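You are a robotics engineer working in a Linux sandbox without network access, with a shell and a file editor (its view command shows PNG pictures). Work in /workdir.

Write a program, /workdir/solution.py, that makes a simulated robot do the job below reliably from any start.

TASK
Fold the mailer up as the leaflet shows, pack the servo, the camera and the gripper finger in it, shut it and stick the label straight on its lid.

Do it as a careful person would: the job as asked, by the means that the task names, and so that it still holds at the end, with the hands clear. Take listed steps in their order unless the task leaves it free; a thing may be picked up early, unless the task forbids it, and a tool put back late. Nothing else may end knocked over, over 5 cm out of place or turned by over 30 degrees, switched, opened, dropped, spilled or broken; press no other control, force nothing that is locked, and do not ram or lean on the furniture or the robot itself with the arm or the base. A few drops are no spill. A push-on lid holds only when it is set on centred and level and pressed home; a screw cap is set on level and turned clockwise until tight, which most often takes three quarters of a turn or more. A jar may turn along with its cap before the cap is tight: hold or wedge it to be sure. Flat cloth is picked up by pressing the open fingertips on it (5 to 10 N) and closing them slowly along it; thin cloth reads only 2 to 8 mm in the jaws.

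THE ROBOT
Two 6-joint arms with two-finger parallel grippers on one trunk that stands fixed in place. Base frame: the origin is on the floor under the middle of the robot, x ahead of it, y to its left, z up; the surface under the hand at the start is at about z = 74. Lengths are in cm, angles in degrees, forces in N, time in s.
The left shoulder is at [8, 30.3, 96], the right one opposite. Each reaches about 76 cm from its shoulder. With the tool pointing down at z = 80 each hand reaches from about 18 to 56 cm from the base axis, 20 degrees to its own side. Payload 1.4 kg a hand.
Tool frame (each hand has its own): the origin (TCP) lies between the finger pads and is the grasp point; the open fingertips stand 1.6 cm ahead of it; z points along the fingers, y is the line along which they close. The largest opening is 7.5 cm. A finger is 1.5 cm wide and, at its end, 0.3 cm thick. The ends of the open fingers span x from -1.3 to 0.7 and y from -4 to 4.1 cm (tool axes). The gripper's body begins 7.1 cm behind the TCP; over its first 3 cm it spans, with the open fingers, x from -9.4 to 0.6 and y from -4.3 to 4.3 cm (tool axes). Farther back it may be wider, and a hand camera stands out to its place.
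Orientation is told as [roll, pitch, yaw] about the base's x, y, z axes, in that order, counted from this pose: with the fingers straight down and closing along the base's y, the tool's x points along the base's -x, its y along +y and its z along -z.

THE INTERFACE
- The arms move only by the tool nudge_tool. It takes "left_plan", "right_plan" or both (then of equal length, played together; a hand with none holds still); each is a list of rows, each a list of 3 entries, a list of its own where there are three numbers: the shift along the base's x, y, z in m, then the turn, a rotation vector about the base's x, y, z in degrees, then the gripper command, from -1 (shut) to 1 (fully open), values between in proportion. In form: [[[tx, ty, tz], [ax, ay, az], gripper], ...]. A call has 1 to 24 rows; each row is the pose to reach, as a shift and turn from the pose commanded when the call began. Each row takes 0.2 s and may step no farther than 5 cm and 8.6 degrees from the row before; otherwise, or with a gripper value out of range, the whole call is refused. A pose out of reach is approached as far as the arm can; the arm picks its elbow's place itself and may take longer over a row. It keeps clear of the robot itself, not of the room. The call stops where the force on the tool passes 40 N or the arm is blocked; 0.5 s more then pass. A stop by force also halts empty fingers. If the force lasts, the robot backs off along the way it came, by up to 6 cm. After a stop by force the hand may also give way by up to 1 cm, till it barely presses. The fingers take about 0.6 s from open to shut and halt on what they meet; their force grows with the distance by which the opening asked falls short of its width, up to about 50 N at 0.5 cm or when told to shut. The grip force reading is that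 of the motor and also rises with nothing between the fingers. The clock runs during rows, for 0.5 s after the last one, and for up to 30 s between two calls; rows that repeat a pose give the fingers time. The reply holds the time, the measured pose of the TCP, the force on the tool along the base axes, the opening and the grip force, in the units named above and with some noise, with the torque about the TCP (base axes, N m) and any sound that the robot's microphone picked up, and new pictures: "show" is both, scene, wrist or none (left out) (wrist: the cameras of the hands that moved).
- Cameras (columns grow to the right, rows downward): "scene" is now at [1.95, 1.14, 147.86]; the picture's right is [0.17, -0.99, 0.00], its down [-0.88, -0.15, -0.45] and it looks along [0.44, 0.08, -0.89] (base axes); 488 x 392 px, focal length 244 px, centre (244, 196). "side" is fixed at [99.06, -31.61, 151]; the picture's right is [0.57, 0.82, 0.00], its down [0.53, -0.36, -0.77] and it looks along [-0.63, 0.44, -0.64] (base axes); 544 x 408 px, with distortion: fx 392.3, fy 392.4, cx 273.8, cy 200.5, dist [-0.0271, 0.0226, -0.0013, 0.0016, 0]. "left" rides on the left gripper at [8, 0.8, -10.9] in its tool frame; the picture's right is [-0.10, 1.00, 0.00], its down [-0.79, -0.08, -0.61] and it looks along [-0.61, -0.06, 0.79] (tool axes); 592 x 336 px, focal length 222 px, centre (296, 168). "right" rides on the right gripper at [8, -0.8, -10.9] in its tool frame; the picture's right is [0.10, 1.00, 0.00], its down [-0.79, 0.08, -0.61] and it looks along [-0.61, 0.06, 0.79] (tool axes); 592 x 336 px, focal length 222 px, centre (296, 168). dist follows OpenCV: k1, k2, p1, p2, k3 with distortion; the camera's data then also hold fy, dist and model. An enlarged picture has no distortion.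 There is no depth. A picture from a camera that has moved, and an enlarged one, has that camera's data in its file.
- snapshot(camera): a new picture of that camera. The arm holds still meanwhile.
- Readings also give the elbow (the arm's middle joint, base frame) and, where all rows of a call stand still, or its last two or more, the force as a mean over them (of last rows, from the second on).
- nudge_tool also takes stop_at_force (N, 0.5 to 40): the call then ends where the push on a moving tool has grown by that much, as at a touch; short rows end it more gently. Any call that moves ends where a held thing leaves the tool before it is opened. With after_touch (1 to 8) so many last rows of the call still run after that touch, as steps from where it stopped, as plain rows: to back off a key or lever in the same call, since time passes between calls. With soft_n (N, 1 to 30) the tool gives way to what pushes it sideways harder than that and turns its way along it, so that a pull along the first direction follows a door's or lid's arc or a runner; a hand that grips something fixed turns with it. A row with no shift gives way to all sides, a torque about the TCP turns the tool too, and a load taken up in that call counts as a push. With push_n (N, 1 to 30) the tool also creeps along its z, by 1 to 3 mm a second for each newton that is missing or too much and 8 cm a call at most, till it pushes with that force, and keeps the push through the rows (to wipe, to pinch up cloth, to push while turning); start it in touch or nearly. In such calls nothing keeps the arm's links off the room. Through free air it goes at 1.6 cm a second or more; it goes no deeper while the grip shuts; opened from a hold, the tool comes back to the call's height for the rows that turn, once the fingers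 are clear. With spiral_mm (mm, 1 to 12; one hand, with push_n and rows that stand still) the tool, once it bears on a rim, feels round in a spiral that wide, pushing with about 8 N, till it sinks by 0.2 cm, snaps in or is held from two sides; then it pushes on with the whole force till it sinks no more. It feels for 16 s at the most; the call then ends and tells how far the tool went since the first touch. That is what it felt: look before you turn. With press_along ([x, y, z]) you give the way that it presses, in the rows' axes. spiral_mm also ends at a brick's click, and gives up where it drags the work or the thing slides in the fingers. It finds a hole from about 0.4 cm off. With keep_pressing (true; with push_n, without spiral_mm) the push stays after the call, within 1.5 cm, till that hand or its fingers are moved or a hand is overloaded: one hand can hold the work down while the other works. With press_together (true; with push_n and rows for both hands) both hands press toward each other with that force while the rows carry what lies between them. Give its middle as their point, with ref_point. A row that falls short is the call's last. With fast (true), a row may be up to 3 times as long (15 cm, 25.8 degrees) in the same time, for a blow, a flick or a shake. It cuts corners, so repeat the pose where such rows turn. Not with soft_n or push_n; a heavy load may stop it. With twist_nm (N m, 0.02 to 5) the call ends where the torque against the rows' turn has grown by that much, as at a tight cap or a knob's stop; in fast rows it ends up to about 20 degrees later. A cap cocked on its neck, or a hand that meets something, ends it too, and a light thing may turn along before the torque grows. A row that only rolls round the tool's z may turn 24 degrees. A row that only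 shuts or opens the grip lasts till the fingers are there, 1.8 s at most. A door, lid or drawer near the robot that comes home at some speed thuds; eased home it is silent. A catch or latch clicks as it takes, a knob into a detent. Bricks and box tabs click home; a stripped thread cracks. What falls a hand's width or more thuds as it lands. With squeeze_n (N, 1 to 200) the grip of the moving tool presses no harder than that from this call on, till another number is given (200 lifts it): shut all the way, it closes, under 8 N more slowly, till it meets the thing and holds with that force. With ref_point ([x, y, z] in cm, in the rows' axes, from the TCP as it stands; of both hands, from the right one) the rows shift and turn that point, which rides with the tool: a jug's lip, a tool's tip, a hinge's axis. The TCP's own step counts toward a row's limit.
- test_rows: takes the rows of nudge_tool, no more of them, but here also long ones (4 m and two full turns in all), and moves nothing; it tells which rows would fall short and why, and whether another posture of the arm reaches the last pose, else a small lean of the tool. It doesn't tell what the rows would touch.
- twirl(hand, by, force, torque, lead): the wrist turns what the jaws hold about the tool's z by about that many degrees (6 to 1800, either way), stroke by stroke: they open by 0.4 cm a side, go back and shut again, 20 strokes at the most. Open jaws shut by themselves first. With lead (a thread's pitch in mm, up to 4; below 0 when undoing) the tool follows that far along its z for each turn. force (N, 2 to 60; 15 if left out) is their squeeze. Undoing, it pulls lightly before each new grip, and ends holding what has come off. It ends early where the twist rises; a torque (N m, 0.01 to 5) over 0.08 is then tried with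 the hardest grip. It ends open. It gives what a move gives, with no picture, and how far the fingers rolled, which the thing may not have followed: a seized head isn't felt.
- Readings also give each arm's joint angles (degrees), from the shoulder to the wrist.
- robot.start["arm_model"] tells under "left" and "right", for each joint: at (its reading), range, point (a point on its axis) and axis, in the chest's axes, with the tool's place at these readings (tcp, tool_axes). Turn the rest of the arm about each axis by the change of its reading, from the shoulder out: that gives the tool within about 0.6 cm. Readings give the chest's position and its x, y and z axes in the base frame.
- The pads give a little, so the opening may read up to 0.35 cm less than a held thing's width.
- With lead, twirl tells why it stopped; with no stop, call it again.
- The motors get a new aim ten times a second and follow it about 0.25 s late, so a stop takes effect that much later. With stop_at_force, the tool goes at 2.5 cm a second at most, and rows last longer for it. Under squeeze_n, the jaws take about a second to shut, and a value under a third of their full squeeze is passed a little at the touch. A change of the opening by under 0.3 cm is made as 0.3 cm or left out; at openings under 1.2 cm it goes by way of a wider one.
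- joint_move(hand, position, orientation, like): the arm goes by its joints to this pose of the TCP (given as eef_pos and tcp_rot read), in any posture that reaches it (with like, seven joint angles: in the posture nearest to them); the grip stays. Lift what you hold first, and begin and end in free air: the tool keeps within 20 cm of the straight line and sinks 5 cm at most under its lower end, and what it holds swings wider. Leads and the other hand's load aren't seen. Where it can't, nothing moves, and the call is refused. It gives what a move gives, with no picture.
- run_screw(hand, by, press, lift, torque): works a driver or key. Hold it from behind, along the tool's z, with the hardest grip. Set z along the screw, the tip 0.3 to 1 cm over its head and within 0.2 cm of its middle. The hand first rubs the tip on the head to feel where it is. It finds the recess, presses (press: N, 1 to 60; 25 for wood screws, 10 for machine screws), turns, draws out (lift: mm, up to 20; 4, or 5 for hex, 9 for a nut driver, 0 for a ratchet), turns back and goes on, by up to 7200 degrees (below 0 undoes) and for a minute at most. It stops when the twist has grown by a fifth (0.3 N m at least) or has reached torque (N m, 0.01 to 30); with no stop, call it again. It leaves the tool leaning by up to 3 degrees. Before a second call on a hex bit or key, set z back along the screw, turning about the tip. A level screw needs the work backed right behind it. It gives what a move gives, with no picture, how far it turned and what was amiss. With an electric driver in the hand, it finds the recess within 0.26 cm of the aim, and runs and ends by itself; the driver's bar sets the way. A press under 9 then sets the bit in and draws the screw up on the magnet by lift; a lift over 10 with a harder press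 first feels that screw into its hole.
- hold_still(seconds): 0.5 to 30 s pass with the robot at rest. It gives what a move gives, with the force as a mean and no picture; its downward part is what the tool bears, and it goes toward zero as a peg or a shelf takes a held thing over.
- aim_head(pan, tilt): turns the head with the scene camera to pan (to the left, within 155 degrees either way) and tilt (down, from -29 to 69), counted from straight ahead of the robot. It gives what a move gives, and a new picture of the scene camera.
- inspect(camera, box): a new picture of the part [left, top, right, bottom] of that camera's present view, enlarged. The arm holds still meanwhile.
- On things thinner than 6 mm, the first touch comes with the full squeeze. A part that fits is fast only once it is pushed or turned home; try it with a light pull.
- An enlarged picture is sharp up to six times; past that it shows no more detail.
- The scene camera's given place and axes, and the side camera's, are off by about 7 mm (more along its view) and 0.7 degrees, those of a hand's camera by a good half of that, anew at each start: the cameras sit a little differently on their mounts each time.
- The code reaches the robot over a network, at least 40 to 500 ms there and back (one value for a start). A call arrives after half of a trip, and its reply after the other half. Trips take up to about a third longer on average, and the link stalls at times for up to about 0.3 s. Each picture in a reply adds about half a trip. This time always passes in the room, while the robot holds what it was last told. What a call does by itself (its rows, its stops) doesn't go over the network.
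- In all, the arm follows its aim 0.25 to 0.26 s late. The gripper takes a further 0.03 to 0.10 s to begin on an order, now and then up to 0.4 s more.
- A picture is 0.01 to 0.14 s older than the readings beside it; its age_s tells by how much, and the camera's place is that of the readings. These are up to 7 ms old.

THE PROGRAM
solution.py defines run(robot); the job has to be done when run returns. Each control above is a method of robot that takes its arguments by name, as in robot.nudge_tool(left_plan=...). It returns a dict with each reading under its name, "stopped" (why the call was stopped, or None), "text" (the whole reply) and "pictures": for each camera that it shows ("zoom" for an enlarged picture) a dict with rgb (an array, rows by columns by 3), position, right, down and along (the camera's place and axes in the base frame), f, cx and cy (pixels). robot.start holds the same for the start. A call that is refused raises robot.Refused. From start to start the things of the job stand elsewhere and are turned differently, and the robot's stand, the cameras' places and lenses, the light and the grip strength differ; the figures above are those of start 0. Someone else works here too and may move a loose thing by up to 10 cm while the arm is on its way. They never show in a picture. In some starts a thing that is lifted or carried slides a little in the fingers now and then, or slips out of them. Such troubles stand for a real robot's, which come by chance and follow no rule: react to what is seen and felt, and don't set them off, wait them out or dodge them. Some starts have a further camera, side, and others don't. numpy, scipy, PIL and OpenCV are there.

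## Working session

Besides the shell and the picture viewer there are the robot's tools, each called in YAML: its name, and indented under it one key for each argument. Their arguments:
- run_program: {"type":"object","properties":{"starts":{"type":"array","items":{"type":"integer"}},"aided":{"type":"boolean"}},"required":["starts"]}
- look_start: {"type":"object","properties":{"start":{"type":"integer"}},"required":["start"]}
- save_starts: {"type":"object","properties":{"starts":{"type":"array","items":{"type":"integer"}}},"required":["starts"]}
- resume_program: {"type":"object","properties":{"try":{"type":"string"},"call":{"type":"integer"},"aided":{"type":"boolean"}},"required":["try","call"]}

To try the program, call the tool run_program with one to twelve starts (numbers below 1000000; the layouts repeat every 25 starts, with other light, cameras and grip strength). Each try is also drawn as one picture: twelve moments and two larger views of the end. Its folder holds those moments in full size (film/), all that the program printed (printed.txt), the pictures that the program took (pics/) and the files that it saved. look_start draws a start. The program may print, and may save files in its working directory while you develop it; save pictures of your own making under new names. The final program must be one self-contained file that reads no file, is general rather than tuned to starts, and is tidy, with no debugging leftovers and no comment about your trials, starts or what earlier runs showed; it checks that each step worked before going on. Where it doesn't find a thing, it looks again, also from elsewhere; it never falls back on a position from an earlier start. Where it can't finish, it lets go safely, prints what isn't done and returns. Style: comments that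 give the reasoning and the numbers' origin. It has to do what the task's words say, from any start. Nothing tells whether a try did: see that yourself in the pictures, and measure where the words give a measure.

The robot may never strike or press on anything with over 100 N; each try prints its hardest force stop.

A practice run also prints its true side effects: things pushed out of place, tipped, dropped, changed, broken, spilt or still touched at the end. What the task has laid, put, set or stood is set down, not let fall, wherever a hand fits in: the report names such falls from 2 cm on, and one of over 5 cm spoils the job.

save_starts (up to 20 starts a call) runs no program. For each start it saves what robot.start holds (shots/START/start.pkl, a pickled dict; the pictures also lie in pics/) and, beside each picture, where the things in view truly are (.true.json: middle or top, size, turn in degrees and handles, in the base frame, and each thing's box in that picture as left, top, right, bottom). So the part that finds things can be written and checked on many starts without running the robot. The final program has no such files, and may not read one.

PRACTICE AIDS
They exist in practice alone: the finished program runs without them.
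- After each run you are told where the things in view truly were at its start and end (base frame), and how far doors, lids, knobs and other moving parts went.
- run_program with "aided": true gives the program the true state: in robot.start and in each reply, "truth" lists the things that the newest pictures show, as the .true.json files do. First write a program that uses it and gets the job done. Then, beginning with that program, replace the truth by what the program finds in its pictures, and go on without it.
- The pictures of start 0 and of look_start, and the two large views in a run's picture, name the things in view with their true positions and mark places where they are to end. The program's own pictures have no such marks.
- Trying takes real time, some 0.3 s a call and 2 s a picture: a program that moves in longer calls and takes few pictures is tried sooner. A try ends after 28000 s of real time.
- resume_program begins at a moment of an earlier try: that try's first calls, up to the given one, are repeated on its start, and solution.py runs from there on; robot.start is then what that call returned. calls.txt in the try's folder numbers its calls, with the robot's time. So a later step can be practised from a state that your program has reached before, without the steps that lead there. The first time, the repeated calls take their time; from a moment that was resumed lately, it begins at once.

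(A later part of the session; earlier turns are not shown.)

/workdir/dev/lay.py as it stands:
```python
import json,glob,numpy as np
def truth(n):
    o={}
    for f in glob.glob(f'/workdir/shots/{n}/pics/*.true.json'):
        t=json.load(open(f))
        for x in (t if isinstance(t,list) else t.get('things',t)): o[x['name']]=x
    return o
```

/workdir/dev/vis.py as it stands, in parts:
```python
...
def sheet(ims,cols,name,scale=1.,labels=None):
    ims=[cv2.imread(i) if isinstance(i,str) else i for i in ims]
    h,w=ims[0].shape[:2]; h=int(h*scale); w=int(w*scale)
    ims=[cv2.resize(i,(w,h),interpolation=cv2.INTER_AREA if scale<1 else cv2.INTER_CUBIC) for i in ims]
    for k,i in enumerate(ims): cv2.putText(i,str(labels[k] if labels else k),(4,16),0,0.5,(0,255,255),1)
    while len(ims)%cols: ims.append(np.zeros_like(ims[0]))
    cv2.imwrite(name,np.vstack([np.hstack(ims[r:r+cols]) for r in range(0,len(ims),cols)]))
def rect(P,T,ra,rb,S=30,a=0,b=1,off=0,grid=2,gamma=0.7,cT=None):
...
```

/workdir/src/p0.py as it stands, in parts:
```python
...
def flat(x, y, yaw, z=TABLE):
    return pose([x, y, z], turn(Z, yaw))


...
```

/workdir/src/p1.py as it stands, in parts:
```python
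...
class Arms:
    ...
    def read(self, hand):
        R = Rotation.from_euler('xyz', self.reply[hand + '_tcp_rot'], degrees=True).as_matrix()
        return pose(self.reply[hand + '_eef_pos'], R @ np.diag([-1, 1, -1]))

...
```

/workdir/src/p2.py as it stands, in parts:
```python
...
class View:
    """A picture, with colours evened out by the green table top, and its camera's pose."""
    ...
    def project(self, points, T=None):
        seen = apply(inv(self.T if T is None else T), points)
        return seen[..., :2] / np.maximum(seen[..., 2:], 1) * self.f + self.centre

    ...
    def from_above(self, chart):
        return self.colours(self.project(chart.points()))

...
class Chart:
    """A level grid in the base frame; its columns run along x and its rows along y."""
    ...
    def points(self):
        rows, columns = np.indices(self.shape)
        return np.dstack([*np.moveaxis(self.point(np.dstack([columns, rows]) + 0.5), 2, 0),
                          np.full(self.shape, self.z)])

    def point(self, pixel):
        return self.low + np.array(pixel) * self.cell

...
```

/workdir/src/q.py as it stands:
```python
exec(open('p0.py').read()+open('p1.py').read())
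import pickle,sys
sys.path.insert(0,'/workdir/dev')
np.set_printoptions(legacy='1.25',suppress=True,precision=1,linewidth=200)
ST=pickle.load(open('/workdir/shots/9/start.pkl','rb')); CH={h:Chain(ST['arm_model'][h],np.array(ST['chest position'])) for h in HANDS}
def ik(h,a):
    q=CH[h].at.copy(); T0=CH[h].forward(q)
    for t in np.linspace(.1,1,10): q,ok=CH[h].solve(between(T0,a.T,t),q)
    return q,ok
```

View /workdir/start0/pics/000_scene.png

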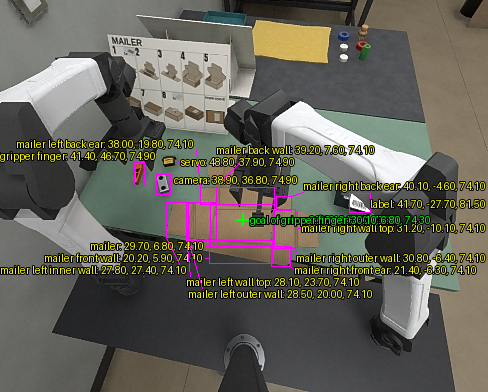

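```bash
cd /workdir/dev; python3 -c "
from lay import truth
for n in range(25):
    T=truth(n)
    f=lambda k:('%5.1f %5.1f %4d'%(T[k]['centre'][0],T[k]['centre'][1],T[k]['yaw'])) if k in T else '       --       '
    print('%2d'%n,'|'.join(f(k) for k in ('mailer','servo','camera','gripper finger','label')),[k for k in T if not k.startswith('mailer') and k not in ('servo','camera','gripper finger','label')])
T=truth(9)
for k in T:
    if not k.startswith('mailer '): print(T[k])
"; cat hand.py
```

```text
 0  29.7   6.8  -85| 48.8  37.9  -69| 38.9  36.8 -149| 41.4  46.7 -156| 41.7 -27.7  -99 []
 1  47.2  -1.9 -158| 35.4  14.1  149| 39.6  45.6  102| 42.2  35.6  -24| 35.0 -35.0 -111 ['label feeder']
 2  47.7  -8.1   33| 38.4  31.2   81| 51.1  39.9   95| 62.5  33.0   26| 65.7 -31.1  -82 []
 3  35.7   3.3  -99| 50.4  47.1  143| 39.7  33.0   81| 39.8  43.7  123| 54.6 -33.5  -64 []
 4  40.9 -19.2  -27| 41.3  38.5  -83| 48.1  17.0   27| 38.4  17.7 -131| 53.2 -42.4 -105 []
 5  34.2   8.1 -110| 54.1  45.6   45| 57.5  30.6  -30| 40.7  37.7    2| 39.1 -31.7  -76 []
 6  40.1  -6.8 -117| 30.7  17.1  -54| 48.5  21.3   25| 40.1  31.6  -34| 46.0 -45.5  -68 []
 7  33.5  -2.3  -78| 44.0  19.6  101| 48.8  35.5   65| 52.9  23.7  118| 43.8 -38.1 -123 []
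 8  34.5 -18.1  -77| 39.2  15.8  118| 44.5  23.9   -2| 52.7  11.8   35| 54.9 -36.8 -113 []
 9  41.5  -2.2 -100| 28.5  40.4   28| 27.8  25.1  112| 45.3  44.8   16| 33.0 -38.2 -105 ['label feeder']
10  32.6   8.5  -93| 49.4  40.3  -25| 38.3  40.7  -82| 40.2  51.2  104| 28.5 -27.2 -120 []
11  33.0  -9.2  -96| 38.5  22.0  145| 47.9  11.9   33| 20.4  11.2  -14| 37.0 -49.2  -83 []
12  39.2 -10.4   25| 50.3  18.3  139| 34.7  35.3   63| 49.8  35.0 -145| 54.2 -39.6  -71 []
13  42.4 -11.1   11| 27.7  30.7   35| 37.2  29.1  -50| 47.8  28.8  -98| 36.9 -34.7 -128 []
14  36.4   0.5  -78| 47.9  34.4  139| 28.0  34.9   90| 36.7  31.0   34| 60.9 -36.9 -127 []
15  37.6 -10.2 -112| 30.5  35.8    7| 55.5   6.6  122| 49.5  23.2   36| 57.3 -42.2  -78 []
16  47.6 -10.9 -113| 41.4  41.0   12| 39.4  15.8  131| 53.7  34.1  -50| 56.3 -36.9 -120 []
17  52.0 -23.9   22| 28.2  13.5 -163| 45.5  13.7  113| 40.7  31.3   42| 43.3 -46.0 -120 []
18  43.8  -4.4 -100| 55.2  24.0   94| 36.4  23.0 -147| 46.1  30.4  -74| 36.3 -40.7 -119 []
19  36.0  -4.1 -108| 52.2  34.7 -130| 34.4  29.0 -117| 47.3  25.9 -160| 50.8 -32.7  -81 []
20  37.8   4.7 -108| 55.5  27.1  138| 32.2  39.0  -83| 41.4  37.1 -168| 51.3 -36.5  -79 []
21  53.3  -4.4  141| 58.1  19.0  118| 44.2  28.8   86| 34.3  21.2   70| 40.0 -48.2  -77 []
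22  44.3   1.7   39| 52.9  26.8  112| 35.6  40.4   45| 51.3  42.6   87| 48.4 -27.1 -126 ['label feeder']
23  42.8  10.3  -99| 25.9  39.0  161| 31.0  47.8  102| 38.2  57.5   47| 39.7 -29.2  -92 ['label feeder', 'leaflet']
24  39.1  -2.1  -78| 55.0  25.9  162| 33.7  30.9   19| 60.7  35.9   12| 53.7 -38.6  -93 []
{'name': 'mailer', 'centre': [41.5, -2.2, 74.1], 'size': [19.6, 12.3, 0.3], 'yaw': -100.0, 'tilt': 0, 'foot_top_z': [74.0, 74.3], 'box': [80, 93, 228, 166]}
{'name': 'servo', 'centre': [28.5, 40.4, 74.9], 'size': [5.4, 4.2, 1.8], 'yaw': 28.0, 'tilt': 0, 'foot_top_z': [74.0, 75.8], 'box': [436, 0, 485, 33]}
{'name': 'camera', 'centre': [27.8, 25.1, 74.9], 'size': [6.8, 3.4, 1.8], 'yaw': 112.0, 'tilt': 0, 'foot_top_z': [74.0, 75.8], 'box': [296, 0, 360, 43]}
{'name': 'gripper finger', 'centre': [45.3, 44.8, 74.9], 'size': [8.0, 2.9, 1.8], 'yaw': 16.0, 'tilt': 0, 'foot_top_z': [74.0, 75.8], 'box': [439, 101, 466, 153]}
{'name': 'label', 'centre': [33.0, -38.2, 81.5], 'size': [6.0, 8.0, 0.0], 'yaw': -105.0, 'tilt': 0, 'foot_top_z': [81.5, 81.6]}
{'name': 'label feeder', 'centre': [37.1, -39.3, 77.7], 'size': [12.0, 11.8, 7.5], 'yaw': -105.0, 'tilt': 0, 'foot_top_z': [74.0, 81.5]}
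from base import *
import pickle
from scipy.spatial import cKDTree
ST=pickle.load(open('/workdir/shots/9/start.pkl','rb'))
CH={h:Chain(ST['arm_model'][h],np.array(ST['chest position'])) for h in HANDS}
def boxpts(lo,hi,s=0.7):
    g=np.stack(np.meshgrid(*[np.linspace(a,b,max(2,int((b-a)/s)+1)) for a,b in zip(lo,hi)],indexing='ij'),-1).reshape(-1,3)
    return g[((np.abs(g-lo)<1e-6)|(np.abs(g-hi)<1e-6)).any(1)]
def cyl(a,b,r,s=1.0):
    a=np.array(a,float);b=np.array(b,float);d=unit(b-a);x=unit(np.cross(d,[0.3,0.5,0.8]));y=np.cross(d,x)
    t=np.linspace(0,2*np.pi,int(6.3*r/s),endpoint=False)
    ring=np.outer(np.cos(t),x)+np.outer(np.sin(t),y)
    return np.vstack([a+l*d+r*ring for l in np.linspace(0,np.linalg.norm(b-a),int(np.linalg.norm(b-a)/s)+2)]+[e+k*r*ring for e in (a,b) for k in (0,.35,.7)])
def finger(sg,gap):
    P=[]
    for z in np.arange(1.6,-7.1,-0.4):
        x0=np.interp(-z,[-1.6,-1.2,3.4,4.5,7.1],[-0.4,-1.0,-5,-9.4,-9.4]); th=np.interp(-z,[-1.6,7.1],[0.3,1.8])
        for x in np.linspace(x0,0.65,max(3,int((0.65-x0)/0.5))): P+=[(x,sg*gap/2,z),(x,sg*(gap/2+th),z)]
    return np.array(P)
def parts(h,gap=0):
    s=1 if h=='left' else -1
    return dict(fa=finger(1,gap),fb=finger(-1,gap),body=boxpts(vec(-9.4,-4.3,-10.1),vec(0.6,4.3,-7.1)),motor=cyl([-4.4,0,-10],[-4.4,0,-19],3.2),
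                cam=boxpts(vec(6.3,s*0.8-2.1,-14.5),vec(10.3,s*0.8+2.1,-10.5)),stalk=cyl([0,0,-11],[7,0,-13],1))
def arm(h,q,gap=0):
    T,p,a=CH[h].forward(q); o={k:apply(T,v) for k,v in parts(h,gap).items()}
    o['fore']=cyl(p[2],p[3],3.8,1.5); o['upper']=cyl(p[1],p[2],4,1.5); o['w4']=cyl(p[3]-3.5*a[3],p[3]+3.5*a[3],3.3); o['w5']=cyl(p[4]-3*a[4],p[4]+6*a[4],3.5)
    return o
def dist(A,B):
    best=(99,)
    for kb,b in B.items():
        t=cKDTree(b)
        for ka,a in A.items():
            d=t.query(a)[0].min()
            if d<best[0]: best=(round(d,1),ka,kb)
    return best
```

```bash
cd /workdir; cut -c1-200 runs/028_start9/log.txt | head -12; echo; cut -c1-210 runs/039_start9/log.txt | head -14; echo; cut -c1-210 runs/040_start9/log.txt | head -42
```

```text
2 down  l[-25.3  -0.1  -0.2] e[-0.1 -0.1 -0.2] F[ 0. -1.  3.] g1.99 r[25.3 -0.3 -0.2] e[ 0.1 -0.3 -0.2] F[ 0. -1.  5.] g2.00  M=[41.5, -2.2, 74.1],-100.0,0
3 push  l[-23.3  -0.2  -0.1] e[ 0.3 -0.2 -0.1] F[-12.   2.   3.] g2.10 r[23.6 -0.1 -0.2] e[-0.  -0.1 -0.2] F[12. -2.  2.] g2.11  M=[41.6, -2.1, 74.2],-100.0,0
4 arc21  l[-22.8  -0.    2.7] e[ 0.4 -0.   0.3] F[-11.  -0.   1.] g2.10 r[22.9 -0.1  2.7] e[-0.2 -0.1  0.2] F[11. -0.  1.] g2.11 Lt=12 Li=12.7 Rt=11.3 Ri=12.2 M=[41.6, -2.0, 74.1],-100.0,0
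5 carried  l[-22.7   1.3   2.9] e[0.5 1.3 0.5] F[-11.   3.   3.] g2.10 r[23.   0.9  2.9] e[-0.2  0.9  0.5] F[11.  1.  4.] g2.10 Lt=12.9 Li=13.7 Rt=12.8 Ri=13.9 M=[38.5, -1.0, 74.1],-91.0,0
6 arc38  l[-21.4   1.3   4.7] e[0.8 1.3 0.5] F[-9.  0.  6.] g2.07 r[21.9  1.   4.6] e[-0.3  1.   0.4] F[11. -0.  5.] g2.08 Lt=13 Li=33.4 Rt=13.7 Ri=29.6 M=[38.4, -1.0, 74.1],-91.0,0
7 arc50  l[-19.1   1.3   6.1] e[2.2 1.3 0.9] F[-4.  2.  7.] g2.02 r[20.   1.1  5.9] e[-1.2  1.1  0.7] F[ 7.  1. 10.] g2.04 Lt=7 Li=65.1 Rt=5.6 Ri=60.1 M=[38.4, -1.0, 74.2],-91.0,0
8 arc60  l[-16.7   1.2   6.5] e[3.6 1.2 0.6] F[-1.  0.  3.] g2.00 r[16.9  1.1  6.6] e[-3.4  1.1  0.7] F[ 2. -1.  4.] g2.00 Lt=7.6 Li=86.2 Rt=7.7 Ri=86.9 M=[38.4, -1.0, 74.2],-91.0,0
9 off  l[-24.9  -0.1   8.9] e[ 0.1 -0.1 -0.1] F[ 0. -1. -1.] g2.00 r[24.9  0.   8.9] e[-0.1  0.  -0.1] F[-1.  0. -0.] g2.00 Lt=0.8 Li=42.9 Rt=1.1 Ri=43.6 M=[38.5, -0.6, 74.2],-91.0,0
10 pic 1 None Lt=0.8 Li=42.9 Rt=1.1 Ri=43.6 M=[38.5, -0.6, 74.2],-91.0,0
12 hold  l[-6.4 -0.5 -0.2] e[-0.4 -0.5 -0.4] F[ 0. -1. 19.] g0.00 Lt=0.8 Li=42.9 Rt=1.1 Ri=43.6 M=[38.5, -0.7, 74.1],-91.0,0
13 start  r[24.9  0.3  3.2] e[0.4 0.3 2.4] F[ 2. -1. 15.] g0.00 Lt=0.8 Li=42.9 Rt=1.1 Ri=43.5 M=[38.5, -0.7, 74.1],-91.0,0
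14 under  r[20.6  0.   2.4] e[-0.9  0.   1.2] F[ 0. -0.  1.] g0.00 Lt=0.8 Li=42.9 Ro=0.8 Rt=2.6 Ri=48.4 M=[38.5, -0.7, 74.1],-91.0,0

12 down  l[-16.6   8.7  -0.2] e[ 0.  -0.3 -0.2] F[-1. -0.  4.] g2.00 r[16.4  9.  -0.2] e[-0.2 -0.  -0.2] F[-0.  3.  5.] g2.00 Lt=0.8 Li=42.9 Rt=1.1 Ri=43.6 M=[38.5, -0.6, 74.2],-91.0,0
13 push  l[-14.6   8.8  -0.1] e[ 0.5 -0.2 -0.1] F[-7.  2.  1.] g2.07 r[14.9  8.8 -0.2] e[-0.2 -0.2 -0.2] F[ 7. -1.  1.] g2.06 Lt=0.8 Li=42.8 Rt=1.1 Ri=43.5 M=[38.5, -0.5, 74.2],-91.0,0
14 arc21  l[-14.3   9.    2.4] e[0.5 0.  0.3] F[-6. -1.  1.] g2.05 r[14.4  9.2  2.3] e[-0.3  0.2  0.3] F[5. 1. 0.] g2.05 Lbe=25.4 Lt=0.8 Li=42.5 Rbe=24.9 Rt=1.1 Ri=43.2 M=[38.7, -0.5, 74.2],-91.0,0
15 arc40  l[-13.1   9.1   4.2] e[0.7 0.1 0.5] F[-3. -3. -0.] g2.01 r[13.3  9.3  4.1] e[-0.5  0.3  0.4] F[ 3. -2. -1.] g2.02 Lbe=46.1 Lt=0.8 Li=42.5 Rbe=46.4 Rt=1.1 Ri=43.1 M=[38.8, -0.5, 74.1],-91.0,0
16 arc62  l[-10.7   9.3   5.8] e[1.4 0.3 0.7] F[-1. -4.  0.] g2.00 r[10.9  9.1  5.4] e[-1.3  0.1  0.3] F[ 1. -0.  0.] g2.00 Lbe=18.7 Lt=0.8 Rbe=19.3 Rt=1.1 Ri=43.1 M=[38.8, -0.4, 74.2],-91.0,0
17 off  l[-16.9   8.8   4.2] e[ 0.1 -0.2 -0.3] F[ 2.  3. -0.] g2.00 r[16.9  8.9  4.3] e[-0.1 -0.1 -0.2] F[-1.  3. -0.] g2.00 Lbe=18.7 Lt=0.8 Li=42.4 Rbe=19.3 Rt=1.1 Ri=43.1 M=[38.8, -0.4, 74.2],-91.0,0
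18 beside  l[-16.3   8.9   1.4] e[ 0.  -0.1  0.2] F[ 0. -1.  1.] g0.00 r[16.2  8.8  1.2] e[-0.1 -0.2  0. ] F[ 1. -2. -0.] g0.00 Lbe=18.7 Lt=0.8 Li=42.4 Rbe=19.3 Rt=1.1 Ri=43.1 M=[38.8, -0.4, 74.2],-91.0,0
19 fold  l[-9.8  9.2  5. ] e[0.2 0.2 0.6] F[-1.  1.  1.] g0.00 r[9.8 9.3 5. ] e[-0.2  0.3  0.5] F[-0.  4.  0.] g0.00 Lbe=87.7 Lt=0.8 Li=42.4 Rbe=88.4 Rt=1 M=[38.9, -0.4, 74.2],-91.0,0
20 fold  l[-5.7  9.1  2.4] e[ 0.4  0.1 -0.3] F[-0. -1.  1.] g0.00 r[5.6 9.  2.6] e[-0.4  0.  -0.1] F[ 0. -1.  1.] g0.00 Lbe=147.9 Lt=0.8 Rbe=147.1 Rt=1 M=[38.9, -0.4, 74.1],-91.0,0
21 fold  l[-5.3  9.   0.8] e[ 0.   0.  -0.4] F[0. 1. 1.] g0.00 r[5.2 9.  0.9] e[-0.1 -0.  -0.3] F[ 0. -2.  2.] g0.00 Lbe=170.5 Lt=0.8 Rbe=169.5 Rt=1 M=[38.9, -0.4, 74.1],-91.0,0
22 off  l[-13.1   8.8  10.8] e[-0.1 -0.2 -0.2] F[ 0.  3. -0.] g0.00 r[12.8  8.9 11. ] e[-0.2 -0.1 -0. ] F[ 0. -2.  0.] g0.00 Lbe=88.6 Lt=0.8 Li=42.2 Rbe=88.7 Rt=1 Ri=42.9 M=[38.6, -0.5, 74.1],-91.0,0
25 hold  l[-6.6 -0.4 -0.2] e[-0.6 -0.4 -0.5] F[-1. -4. 26.] g0.00 Lbe=90.7 Lt=0.8 Li=42.2 Rt=1 Ri=42.9 M=[38.7, -0.5, 74.1],-91.0,0
27 down  r[  3.7 -14.3   0.1] e[ 0.2 -0.1  0.1] F[ 1. -1.  5.] g2.00 Lbe=90.9 Lt=0.8 Li=42.2 Rt=1 M=[38.7, -0.5, 74.1],-91.0,0
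28 push  r[  3.8 -12.7   0.2] e[0.3 0.1 0.2] F[ 2. -8.  2.] g2.07 Lbe=91.2 Lt=0.8 Li=42.2 Rt=1 M=[38.8, -0.5, 74.1],-91.0,0

25 hold  l[-3.3  2.4 -0.4] e[-0.8 -0.6 -0.7] F[-0. -2. 28.] g0.00 Lbe=88.4 Lt=0.8 Li=42.2 Rbe=88.6 Rt=1 Ri=42.9 M=[38.6, -0.5, 74.1],-91.0,0
27 down  l[-3.3  2.4 -0.4] e[-0.8 -0.6 -0.7] F[-1. -1. 27.] g0.00 r[  2.3 -14.3   0.1] e[ 0.1 -0.1  0.1] F[-0. -0.  6.] g2.00 Lbe=88.4 Lt=0.8 Li=42.2 Rbe=88.6 M=[38.6, -0.5, 74.1],-91.0,0
28 push  l[-3.5  1.6 -0.8] e[-1.  -1.3 -1.1] F[-0. 12. 26.] g0.00 r[  2.3 -12.5   0.2] e[0.1 0.3 0.2] F[ -1. -15.   3.] g2.13 Lbe=88.9 Lt=0.8 Li=42.2 Rbe=88.6 M=[38.6, -0.5, 74.1],-91.0,0
29 arc12  l[-3.5  1.7 -0.8] e[-1.  -1.3 -1.1] F[-0. 12. 26.] g0.00 r[  2.4 -12.3   1.2] e[ 0.2  0.3 -0.2] F[  2. -13.  -2.] g2.12 F=7.5 Lbe=89 Lt=0.8 Li=42.2 Rbe=88.6 M=[38.7, -0.5, 74.1],-91.0,0
30 arc25  l[-3.4  1.8 -0.8] e[-0.9 -1.2 -1.1] F[-0.  7. 27.] g0.00 r[  2.5 -11.9   2.9] e[0.3 0.3 0. ] F[ -1. -11.  -2.] g2.11 F=22.1 Lbe=89.2 Lt=0.8 Li=42.2 Rbe=88.6 M=[38.7, -0.5, 74.1],-90.0,0
31 arc50  l[-3.4  2.  -0.8] e[-0.9 -1.  -1. ] F[-1.  4. 27.] g0.00 r[ 1.2 -6.7  6.4] e[-1.   3.7  1.2] F[ 0. -0. -1.] g2.00 F=7.3 Lbe=89.6 Lt=0.8 Li=42.2 Rbe=88.6 M=[38.7, -0.6, 74.1],-90.0,0
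33 before  r[  2.2 -13.5   0.6] e[-0.  -0.  -0.1] F[ 0. -1.  1.] g0.00 F=7.3 Lbe=89.3 Lt=0.8 Li=42.2 Rbe=88.6 M=[38.7, -0.6, 74.1],-90.0,0
34 lift  r[  2.3 -11.8   3.5] e[ 0.1 -1.4 -0.3] F[-2. -5. -2.] g0.00 F=33.3 Lbe=89.3 Lt=0.8 Li=42.2 Rbe=88.6 M=[38.7, -0.6, 74.1],-90.0,0
35 fold65  r[  2.3 -10.4   5. ] e[-0.1 -1.5  0. ] F[ 0. -5. -0.] g0.00 F=50.8 Lbe=89.3 Lt=0.8 Li=42.2 Rbe=88.6 M=[38.7, -0.6, 74.1],-90.0,0
36 fold90  r[ 2.5 -5.6  6.4] e[-1.1  1.   0.6] F[-2. -2.  0.] g0.00 F=94.8 Lbe=89.3 Lt=0.8 Li=42.2 Rbe=88.6 M=[38.8, -0.6, 74.1],-90.0,0
37 fold115  r[ 3.5 -3.4  5.8] e[-1.   0.8  0.4] F[-3. -2.  0.] g0.00 F=116.8 Lbe=89.3 Lt=0.8 Rbe=88.6 Rt=1 M=[38.8, -0.6, 74.1],-90.0,0
38 fold135  r[ 3.9 -1.9  4.6] e[-0.6  0.6  0.2] F[-1. -3.  4.] g0.00 F=135 Lfe=-1.3 Lbe=89.3 Lt=0.8 Rfe=-1.3 Rbe=88.6 Rt=1 M=[38.8, -0.6, 74.1],-90.0,0
39 fold148  r[ 4.  -1.4  3.9] e[-0.5  0.3  0.4] F[-0. -5.  8.] g0.00 F=142.3 Lfe=-14.9 Lbe=89.3 Lt=0.8 Rfe=-14.9 Rbe=88.6 Rt=1 M=[38.8, -0.6, 74.1],-90.0,0
40 up  r[ 2.5 -8.9  4.8] e[ 0.1  0.  -0.2] F[ 2. -1.  1.] g0.00 F=76.5 Lfe=-2.3 Lbe=89.4 Lt=0.8 Li=42.2 Rfe=-2.3 Rbe=88.6 M=[38.8, -0.6, 74.1],-90.0,0
41 off  r[ 7.9 -9.8 10.7] e[-0.1  0.2 -0.3] F[-1.  1. -0.] g0.00 F=76.5 Lfe=-2.3 Lbe=89.4 Lt=0.8 Li=42.2 Rfe=-2.3 Rbe=88.6 M=[38.8, -0.6, 74.1],-90.0,0
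43 pic 1 None F=76.5 Lfe=-2.3 Lbe=88.6 Lt=0.8 Rfe=-2.3 Rbe=88.6 Rt=0.9 M=[38.7, -0.6, 74.2],-90.0,0
44 astride  l[-6.3 -7.2  5.3] e[-0.3 -0.1 -0. ] F[-1. -1. -0.] g4.47 F=76.5 Lfe=-2.3 Lbe=88.6 Lt=0.8 Li=42.2 Rfe=-2.3 Rt=0.9 Ri=42.8 M=[38.7, -0.6, 74.2],-90.0,0
46 hold  l[-6.2 -6.9  5.4] e[-0.2  0.1  0. ] F[-2. -1. 11.] g0.26 F=78.5 Lfe=-2.3 Lbe=88.5 Lt=0.7 Li=42.2 Rfe=-2.3 Rt=0.9 Ri=42.8 M=[39.1, -0.6, 74.2],-90.0,0
47 behind  r[13.7 -9.6  2. ] e[ 0.3  0.1 -0.4] F[-1. -0.  1.] g0.00 F=78.5 Lfe=-2.3 Lbe=88.5 Lt=0.7 Li=42.2 Rfe=-2.3 Rt=0.9 Ri=42.8 M=[39.1, -0.6, 74.2],-90.0,0
48 ear45  r[13.1 -5.8  2.9] e[-0.  -1.7 -0.5] F[ 2. -5. -0.] g0.00 F=77.8 Lfe=-2.3 Lbe=88.4 Lt=0.7 Li=42.2 Rfe=26.5 Rt=0.9 Ri=42.8 M=[40.0, -0.1, 74.2],-86.0,0
49 ear90  r[ 9.6 -2.7  3.8] e[-0.7 -0.4  0.1] F[ 2. -3.  0.] g0.00 F=77.7 Lfe=-2.3 Lt=0.7 Li=42.2 Rfe=97.7 Rbe=88.4 Rt=0.9 Ri=42.8 M=[40.0, 0.0, 74.2],-86.0,0
50 ear120  r[ 7.6 -3.1  3.6] e[-0.3 -0.6 -0.1] F[ 2. -1.  0.] g0.00 F=77.6 Lfe=-2.3 Lt=0.7 Li=42.2 Rfe=134.5 Rbe=88.4 Rt=0.9 Ri=42.8 M=[40.0, 0.0, 74.2],-86.0,0
51 ear150  r[ 5.7 -4.5  3.6] e[-0.3 -0.7  0.1] F[1. 0. 1.] g0.00 F=77.5 Lfe=-2.3 Lt=0.7 Li=42.2 Rfe=171.7 Rbe=88.4 Rt=0.9 Ri=42.8 M=[40.0, 0.0, 74.2],-86.0,0
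52 ear165  r[ 5.1 -4.6  3.3] e[-0.4  0.2  0. ] F[-0.  6. -0.] g0.00 F=77.4 Lfe=-2.3 Lt=0.7 Li=42.2 Rfe=172 Rbe=88.4 Rt=0.9 Ri=42.8 M=[40.0, -0.1, 74.2],-87.0,0
53 ear174  r[ 4.9 -4.7  3.3] e[-0.3  0.8  0.2] F[-0.  4.  0.] g0.00 F=77.3 Lfe=-2.3 Lt=0.7 Li=42.2 Rfe=172 Rbe=88.4 Rt=0.9 Ri=42.8 M=[40.0, -0.1, 74.2],-87.0,0
54 back  r[10.5 -2.3  3.6] e[ 0.2  0.1 -0.2] F[-0.  2. -1.] g0.00 F=77.3 Lfe=-2.3 Lt=0.7 Li=42.2 Rfe=96.1 Rbe=88.4 Rt=0.9 Ri=42.8 M=[39.9, -0.1, 74.2],-87.0,0
55 off  r[14.  -3.  12.2] e[-0.2  0.1  0.1] F[ 1. -0. -1.] g0.00 F=77.3 Lfe=-2.2 Lbe=88.3 Lt=0.7 Li=42.2 Rfe=96.1 Rt=0.9 Ri=42.8 M=[39.9, -0.1, 74.2],-87.0,0
58 free  l[-8.4 -8.2 10.9] e[-0.2 -0.2  0. ] F[ 1.  0. -1.] g2.46 F=76.8 Lfe=-2.2 Lt=0.7 Li=42.1 Rfe=96.1 Rbe=88.4 Rt=0.9 Ri=42.8 M=[39.9, -0.3, 74.2],-88.0,0
59 astride  r[ 5.9 -7.2  5.1] e[-0.1 -0.1 -0.3] F[ 2. -2.  0.] g4.51 F=76.8 Lfe=-2.2 Lt=0.7 Li=42.1 Rfe=96.1 Rbe=88.4 Rt=0.9 Ri=42.8 M=[39.9, -0.3, 74.2],-88.0,0
61 hold  r[ 5.7 -7.   5.1] e[-0.3  0.1 -0.2] F[1. 1. 9.] g0.22 F=79.7 Lfe=-2.2 Lt=0.7 Li=42.1 Rfe=96.1 Rbe=88.4 Rt=0.9 Ri=42.8 M=[40.2, -0.3, 74.1],-88.0,0
62 behind  l[-13.4  -9.8   2.4] e[-0.1 -0.1  0. ] F[ 0. -0.  1.] g0.00 F=79.6 Lfe=-2.2 Lt=0.7 Li=42.1 Rfe=96.1 Rbe=88.4 Rt=0.9 Ri=42.8 M=[40.2, -0.3, 74.2],-88.0,0
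63 ear45  l[-12.8  -5.8   2.9] e[ 0.4 -1.7 -0.5] F[ 1. -4. -1.] g0.00 F=78.6 Lfe=13.7 Lt=0.7 Li=42.1 Rfe=96.1 Rbe=88.3 Rt=0.9 Ri=42.7 M=[41.2, -0.8, 74.2],-92.0,0
64 ear90  l[-10.6  -5.7   3.8] e[-0.3 -3.4  0.1] F[-2. -6.  4.] g0.00 F=77.7 Lfe=50.1 Lt=0.7 Li=42.1 Rfe=96.1 Rbe=88.3 Rt=0.9 Ri=42.7 M=[42.0, -1.4, 74.2],-93.0,0
65 ear120  l[-9.6 -6.9  4.3] e[-1.6 -4.4  0.7] F[-6. -7.  8.] g0.00 F=77.7 Lfe=28.6 Lt=0.7 Li=42.1 Rfe=96.1 Rbe=88.3 Rt=0.9 Ri=42.7 M=[42.1, -1.5, 74.2],-94.0,0
66 ear150  l[-9.2 -7.2  4.5] e[-3.1 -3.4  1.1] F[-11.  -3.  14.] g0.00 F=77.5 Lfe=22 Lt=0.7 Li=42.1 Rfe=96.1 Rbe=88.3 Rt=0.9 Ri=42.7 M=[42.1, -1.5, 74.2],-93.0,0
67 ear165  l[-9.2 -7.3  4.5] e[-3.7 -2.5  1.2] F[-11.   1.  14.] g0.00 F=77.3 Lfe=23.1 Lt=0.7 Li=42.1 Rfe=96.1 Rbe=88.3 Rt=0.9 Ri=42.7 M=[42.1, -1.5, 74.2],-93.0,0
68 ear174  l[-9.2 -7.3  4.4] e[-4.  -1.8  1.2] F[-11.   1.  15.] g0.00 F=77.2 Lfe=24.7 Lt=0.7 Li=42.1 Rfe=96.1 Rbe=88.3 Rt=0.9 Ri=42.7 M=[42.1, -1.5, 74.2],-93.0,0
69 back  l[-10.7  -5.5   3.7] e[-0.4 -3.2 -0. ] F[ 0. -3.  2.] g0.00 F=77.5 Lfe=47.9 Lt=0.7 Li=42.1 Rfe=96.1 Rbe=88.3 Rt=0.9 Ri=42.7 M=[42.1, -1.6, 74.2],-94.0,0
70 off  l[-13.7  -3.4  12.1] e[ 0.5 -0.3 -0. ] F[ 1.  1. -0.] g0.00 F=77.3 Lfe=23.8 Lt=0.7 Li=42.1 Rfe=96.1 Rbe=88.3 Rt=0.9 Ri=42.7 M=[42.1, -1.5, 74.2],-93.0,0
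73 free  r[ 8.3 -8.1 10.9] e[ 0.1 -0.   0.1] F[-2. -0. -0.] g2.53 F=76.9 Lfe=23.8 Lbe=88.2 Lt=0.7 Li=42.1 Rfe=96 Rt=0.9 Ri=42.7 M=[41.3, -1.0, 74.2],-90.0,0
75 pic 2 None F=76.9 Lfe=23.8 Lbe=88.2 Lt=0.7 Li=42.1 Rfe=96 Rt=0.9 Ri=42.7 M=[41.3, -1.0, 74.2],-90.0,0
```

```bash
cd /workdir/src; cat > t4.py <<'E'
exec(open('q.py').read()+open('p2.py').read()); from lay import truth
from vis import sheet
ims=[]
for n in range(25):
    st=pickle.load(open(f'/workdir/shots/{n}/start.pkl','rb')); p=st['pictures']['scene']; v=View(p)
    ch=Chart((5,-75),(95,75),0.5); px=v.project(ch.points()).astype(np.float32)
    im=cv2.remap(p['rgb'][:,:,::-1],px[...,0]-.5,px[...,1]-.5,cv2.INTER_LINEAR)
    t=v.from_above(ch)['table']; t=cv2.morphologyEx(t.astype(np.uint8),cv2.MORPH_OPEN,np.ones((5,5),np.uint8))
    P=ch.points()[t>0]; first=[(ch.point([np.flatnonzero(r)[0],i])) for i,r in enumerate(t) if r.any()]; first=np.array(first)
    print(n,'edge',np.percentile(first[:,0],[10,30]),'far',np.percentile(P[:,0],99.5),'y',np.percentile(P[:,1],[.3,99.7]))
    im=np.ascontiguousarray(im.transpose(1,0,2)[::-1,::-1]); ims.append(im)
sheet(ims,5,'/workdir/dev/t.png',1.0)
E
python3 t4.py
```

```text
0 edge [19.5 19.5] far 83.75 y [-57.8  62.2]
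1 edge [20. 20.] far 86.75 y [-64.2  58.2]
2 edge [30. 30.] far 94.75 y [-62.8  54.8]
3 edge [20. 20.] far 84.75 y [-56.2  63.2]
4 edge [21. 21.] far 86.25 y [-63.2  55.8]
5 edge [21. 21.] far 88.25 y [-52.8  69.8]
6 edge [20.5 20.5] far 85.25 y [-71.5  49.8]
7 edge [22. 22.] far 88.25 y [-62.8  59.8]
8 edge [21.5 22. ] far 86.75 y [-69.2  48.8]
9 edge [17.5 18. ] far 80.25 y [-62.2  58.8]
10 edge [19.  19.5] far 81.75 y [-52.8  66.8]
11 edge [17.5 18. ] far 78.75 y [-69.4  47.8]
12 edge [19. 20.] far 84.75 y [-57.8  59.8]
13 edge [19. 19.] far 82.75 y [-59.2  52.2]
14 edge [27.  27.5] far 94.25 y [-63.2  59.2]
15 edge [20.5 21. ] far 85.75 y [-63.8  54.2]
16 edge [31.5 31.5] far 94.75 y [-60.8  57.2]
17 edge [20. 20.] far 81.75 y [-71.8  47.8]
18 edge [19.5 19.5] far 83.75 y [-61.8  57.8]
19 edge [19. 19.] far 83.25 y [-62.2  57.2]
20 edge [25.  25.5] far 91.75 y [-59.2  62.8]
21 edge [21. 21.] far 86.75 y [-65.8  53.8]
22 edge [25.5 25.5] far 92.25 y [-56.8  65.8]
23 edge [18.5 18.5] far 81.25 y [-52.2  70.2]
24 edge [24.5 25. ] far 91.25 y [-61.2  60.8]
```

View /workdir/dev/t.png

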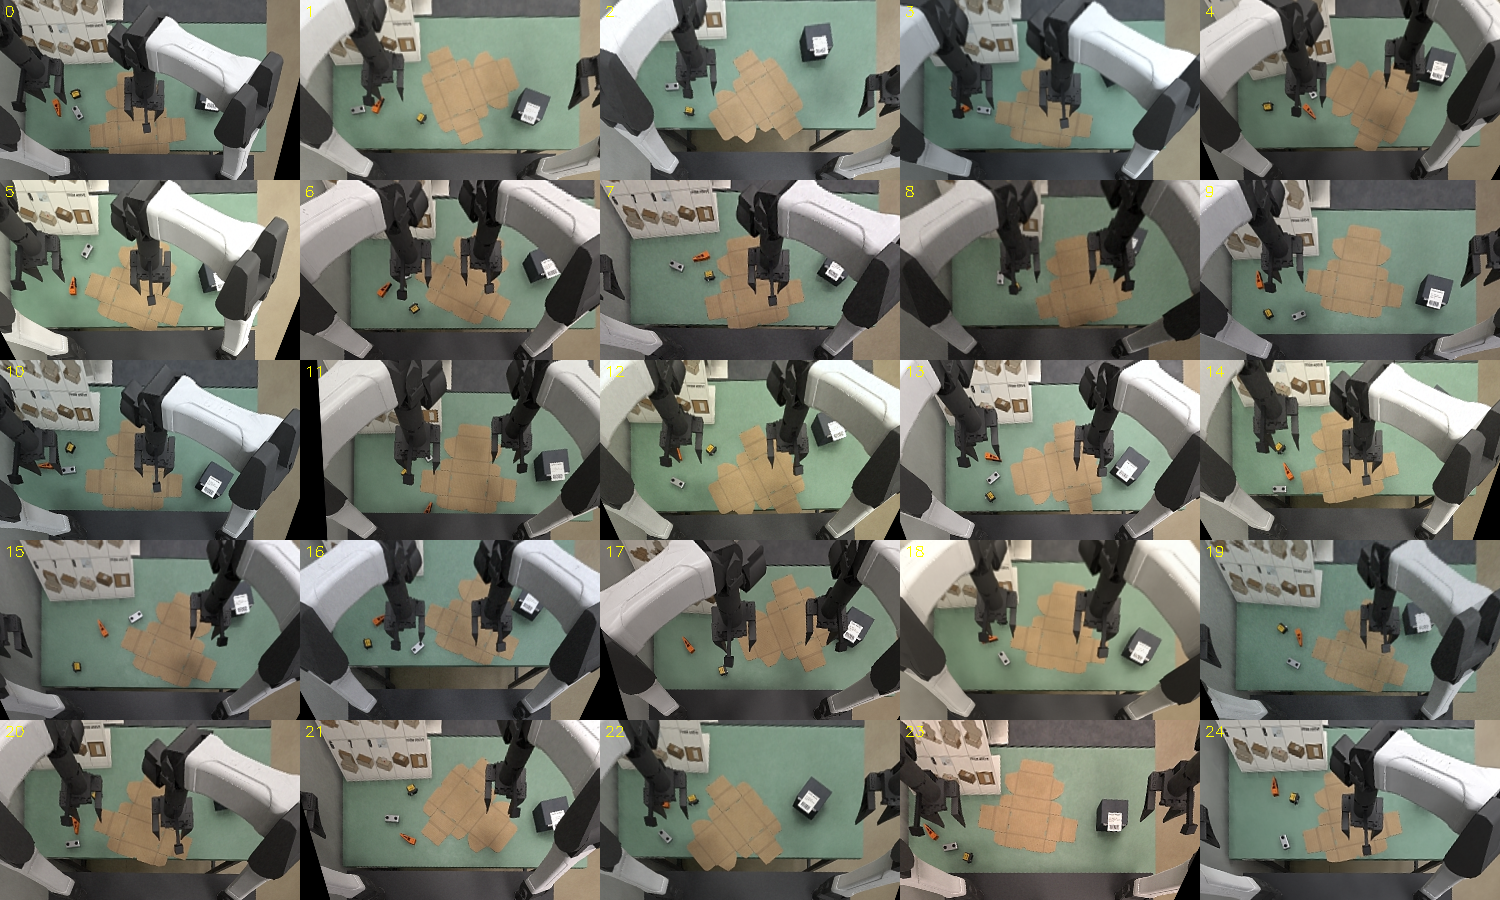

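```bash
cd /workdir/src; cat > t5.py <<'E'
exec(open('q.py').read()+open('p2.py').read()); from lay import truth
import glob
from vis import sheet,rect
ims=[]
for d in sorted(glob.glob('/workdir/runs/064*')):
    out,st=pickle.load(open(d+'/data.pkl','rb')); T={t['name']:t for o in out for t in o[4]}
    P={o[0]:o[2] for o in out}
    print({k:(np.round(P[k]['along'],3).tolist(),round(P[k]['f']),round(P[k]['cx']),P[k]['rgb'].shape) for k in ('park','items','label') if k in P})
    for k in ('servo','camera','gripper finger','label'):
        t=T[k]; M=flat(*t['centre'][:2],t['yaw'],75.8 if k!='label' else 81.5); r=6 if k!='label' else 12
        if k=='label' and 'label' not in P: continue
        ims.append(rect(P['items' if k!='label' else 'label'],M,(-r,r),(-r,r),S=150/r,grid=0,gamma=0.9))
    ims.append(P['park']['rgb'][:,:,::-1])
sheet(ims,5,'/workdir/dev/t.png',1.0)
E
python3 t5.py
```

```text
{'park': ([0.469, -0.001, -0.883], 220, 244, (392, 488, 3)), 'items': ([0.469, -0.001, -0.883], 652, 496, (392, 488, 3)), 'label': ([0.469, -0.001, -0.883], 1388, -395, (392, 488, 3))}
{'park': ([0.471, -0.001, -0.882], 200, 244, (392, 488, 3)), 'items': ([0.471, -0.001, -0.882], 653, 497, (392, 488, 3)), 'label': ([0.471, -0.001, -0.882], 1654, -331, (392, 488, 3))}
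{'park': ([0.469, -0.0, -0.883], 184, 244, (392, 488, 3)), 'items': ([0.469, -0.0, -0.883], 650, 498, (392, 488, 3)), 'label': ([0.469, -0.0, -0.883], 1534, -432, (392, 488, 3))}
```

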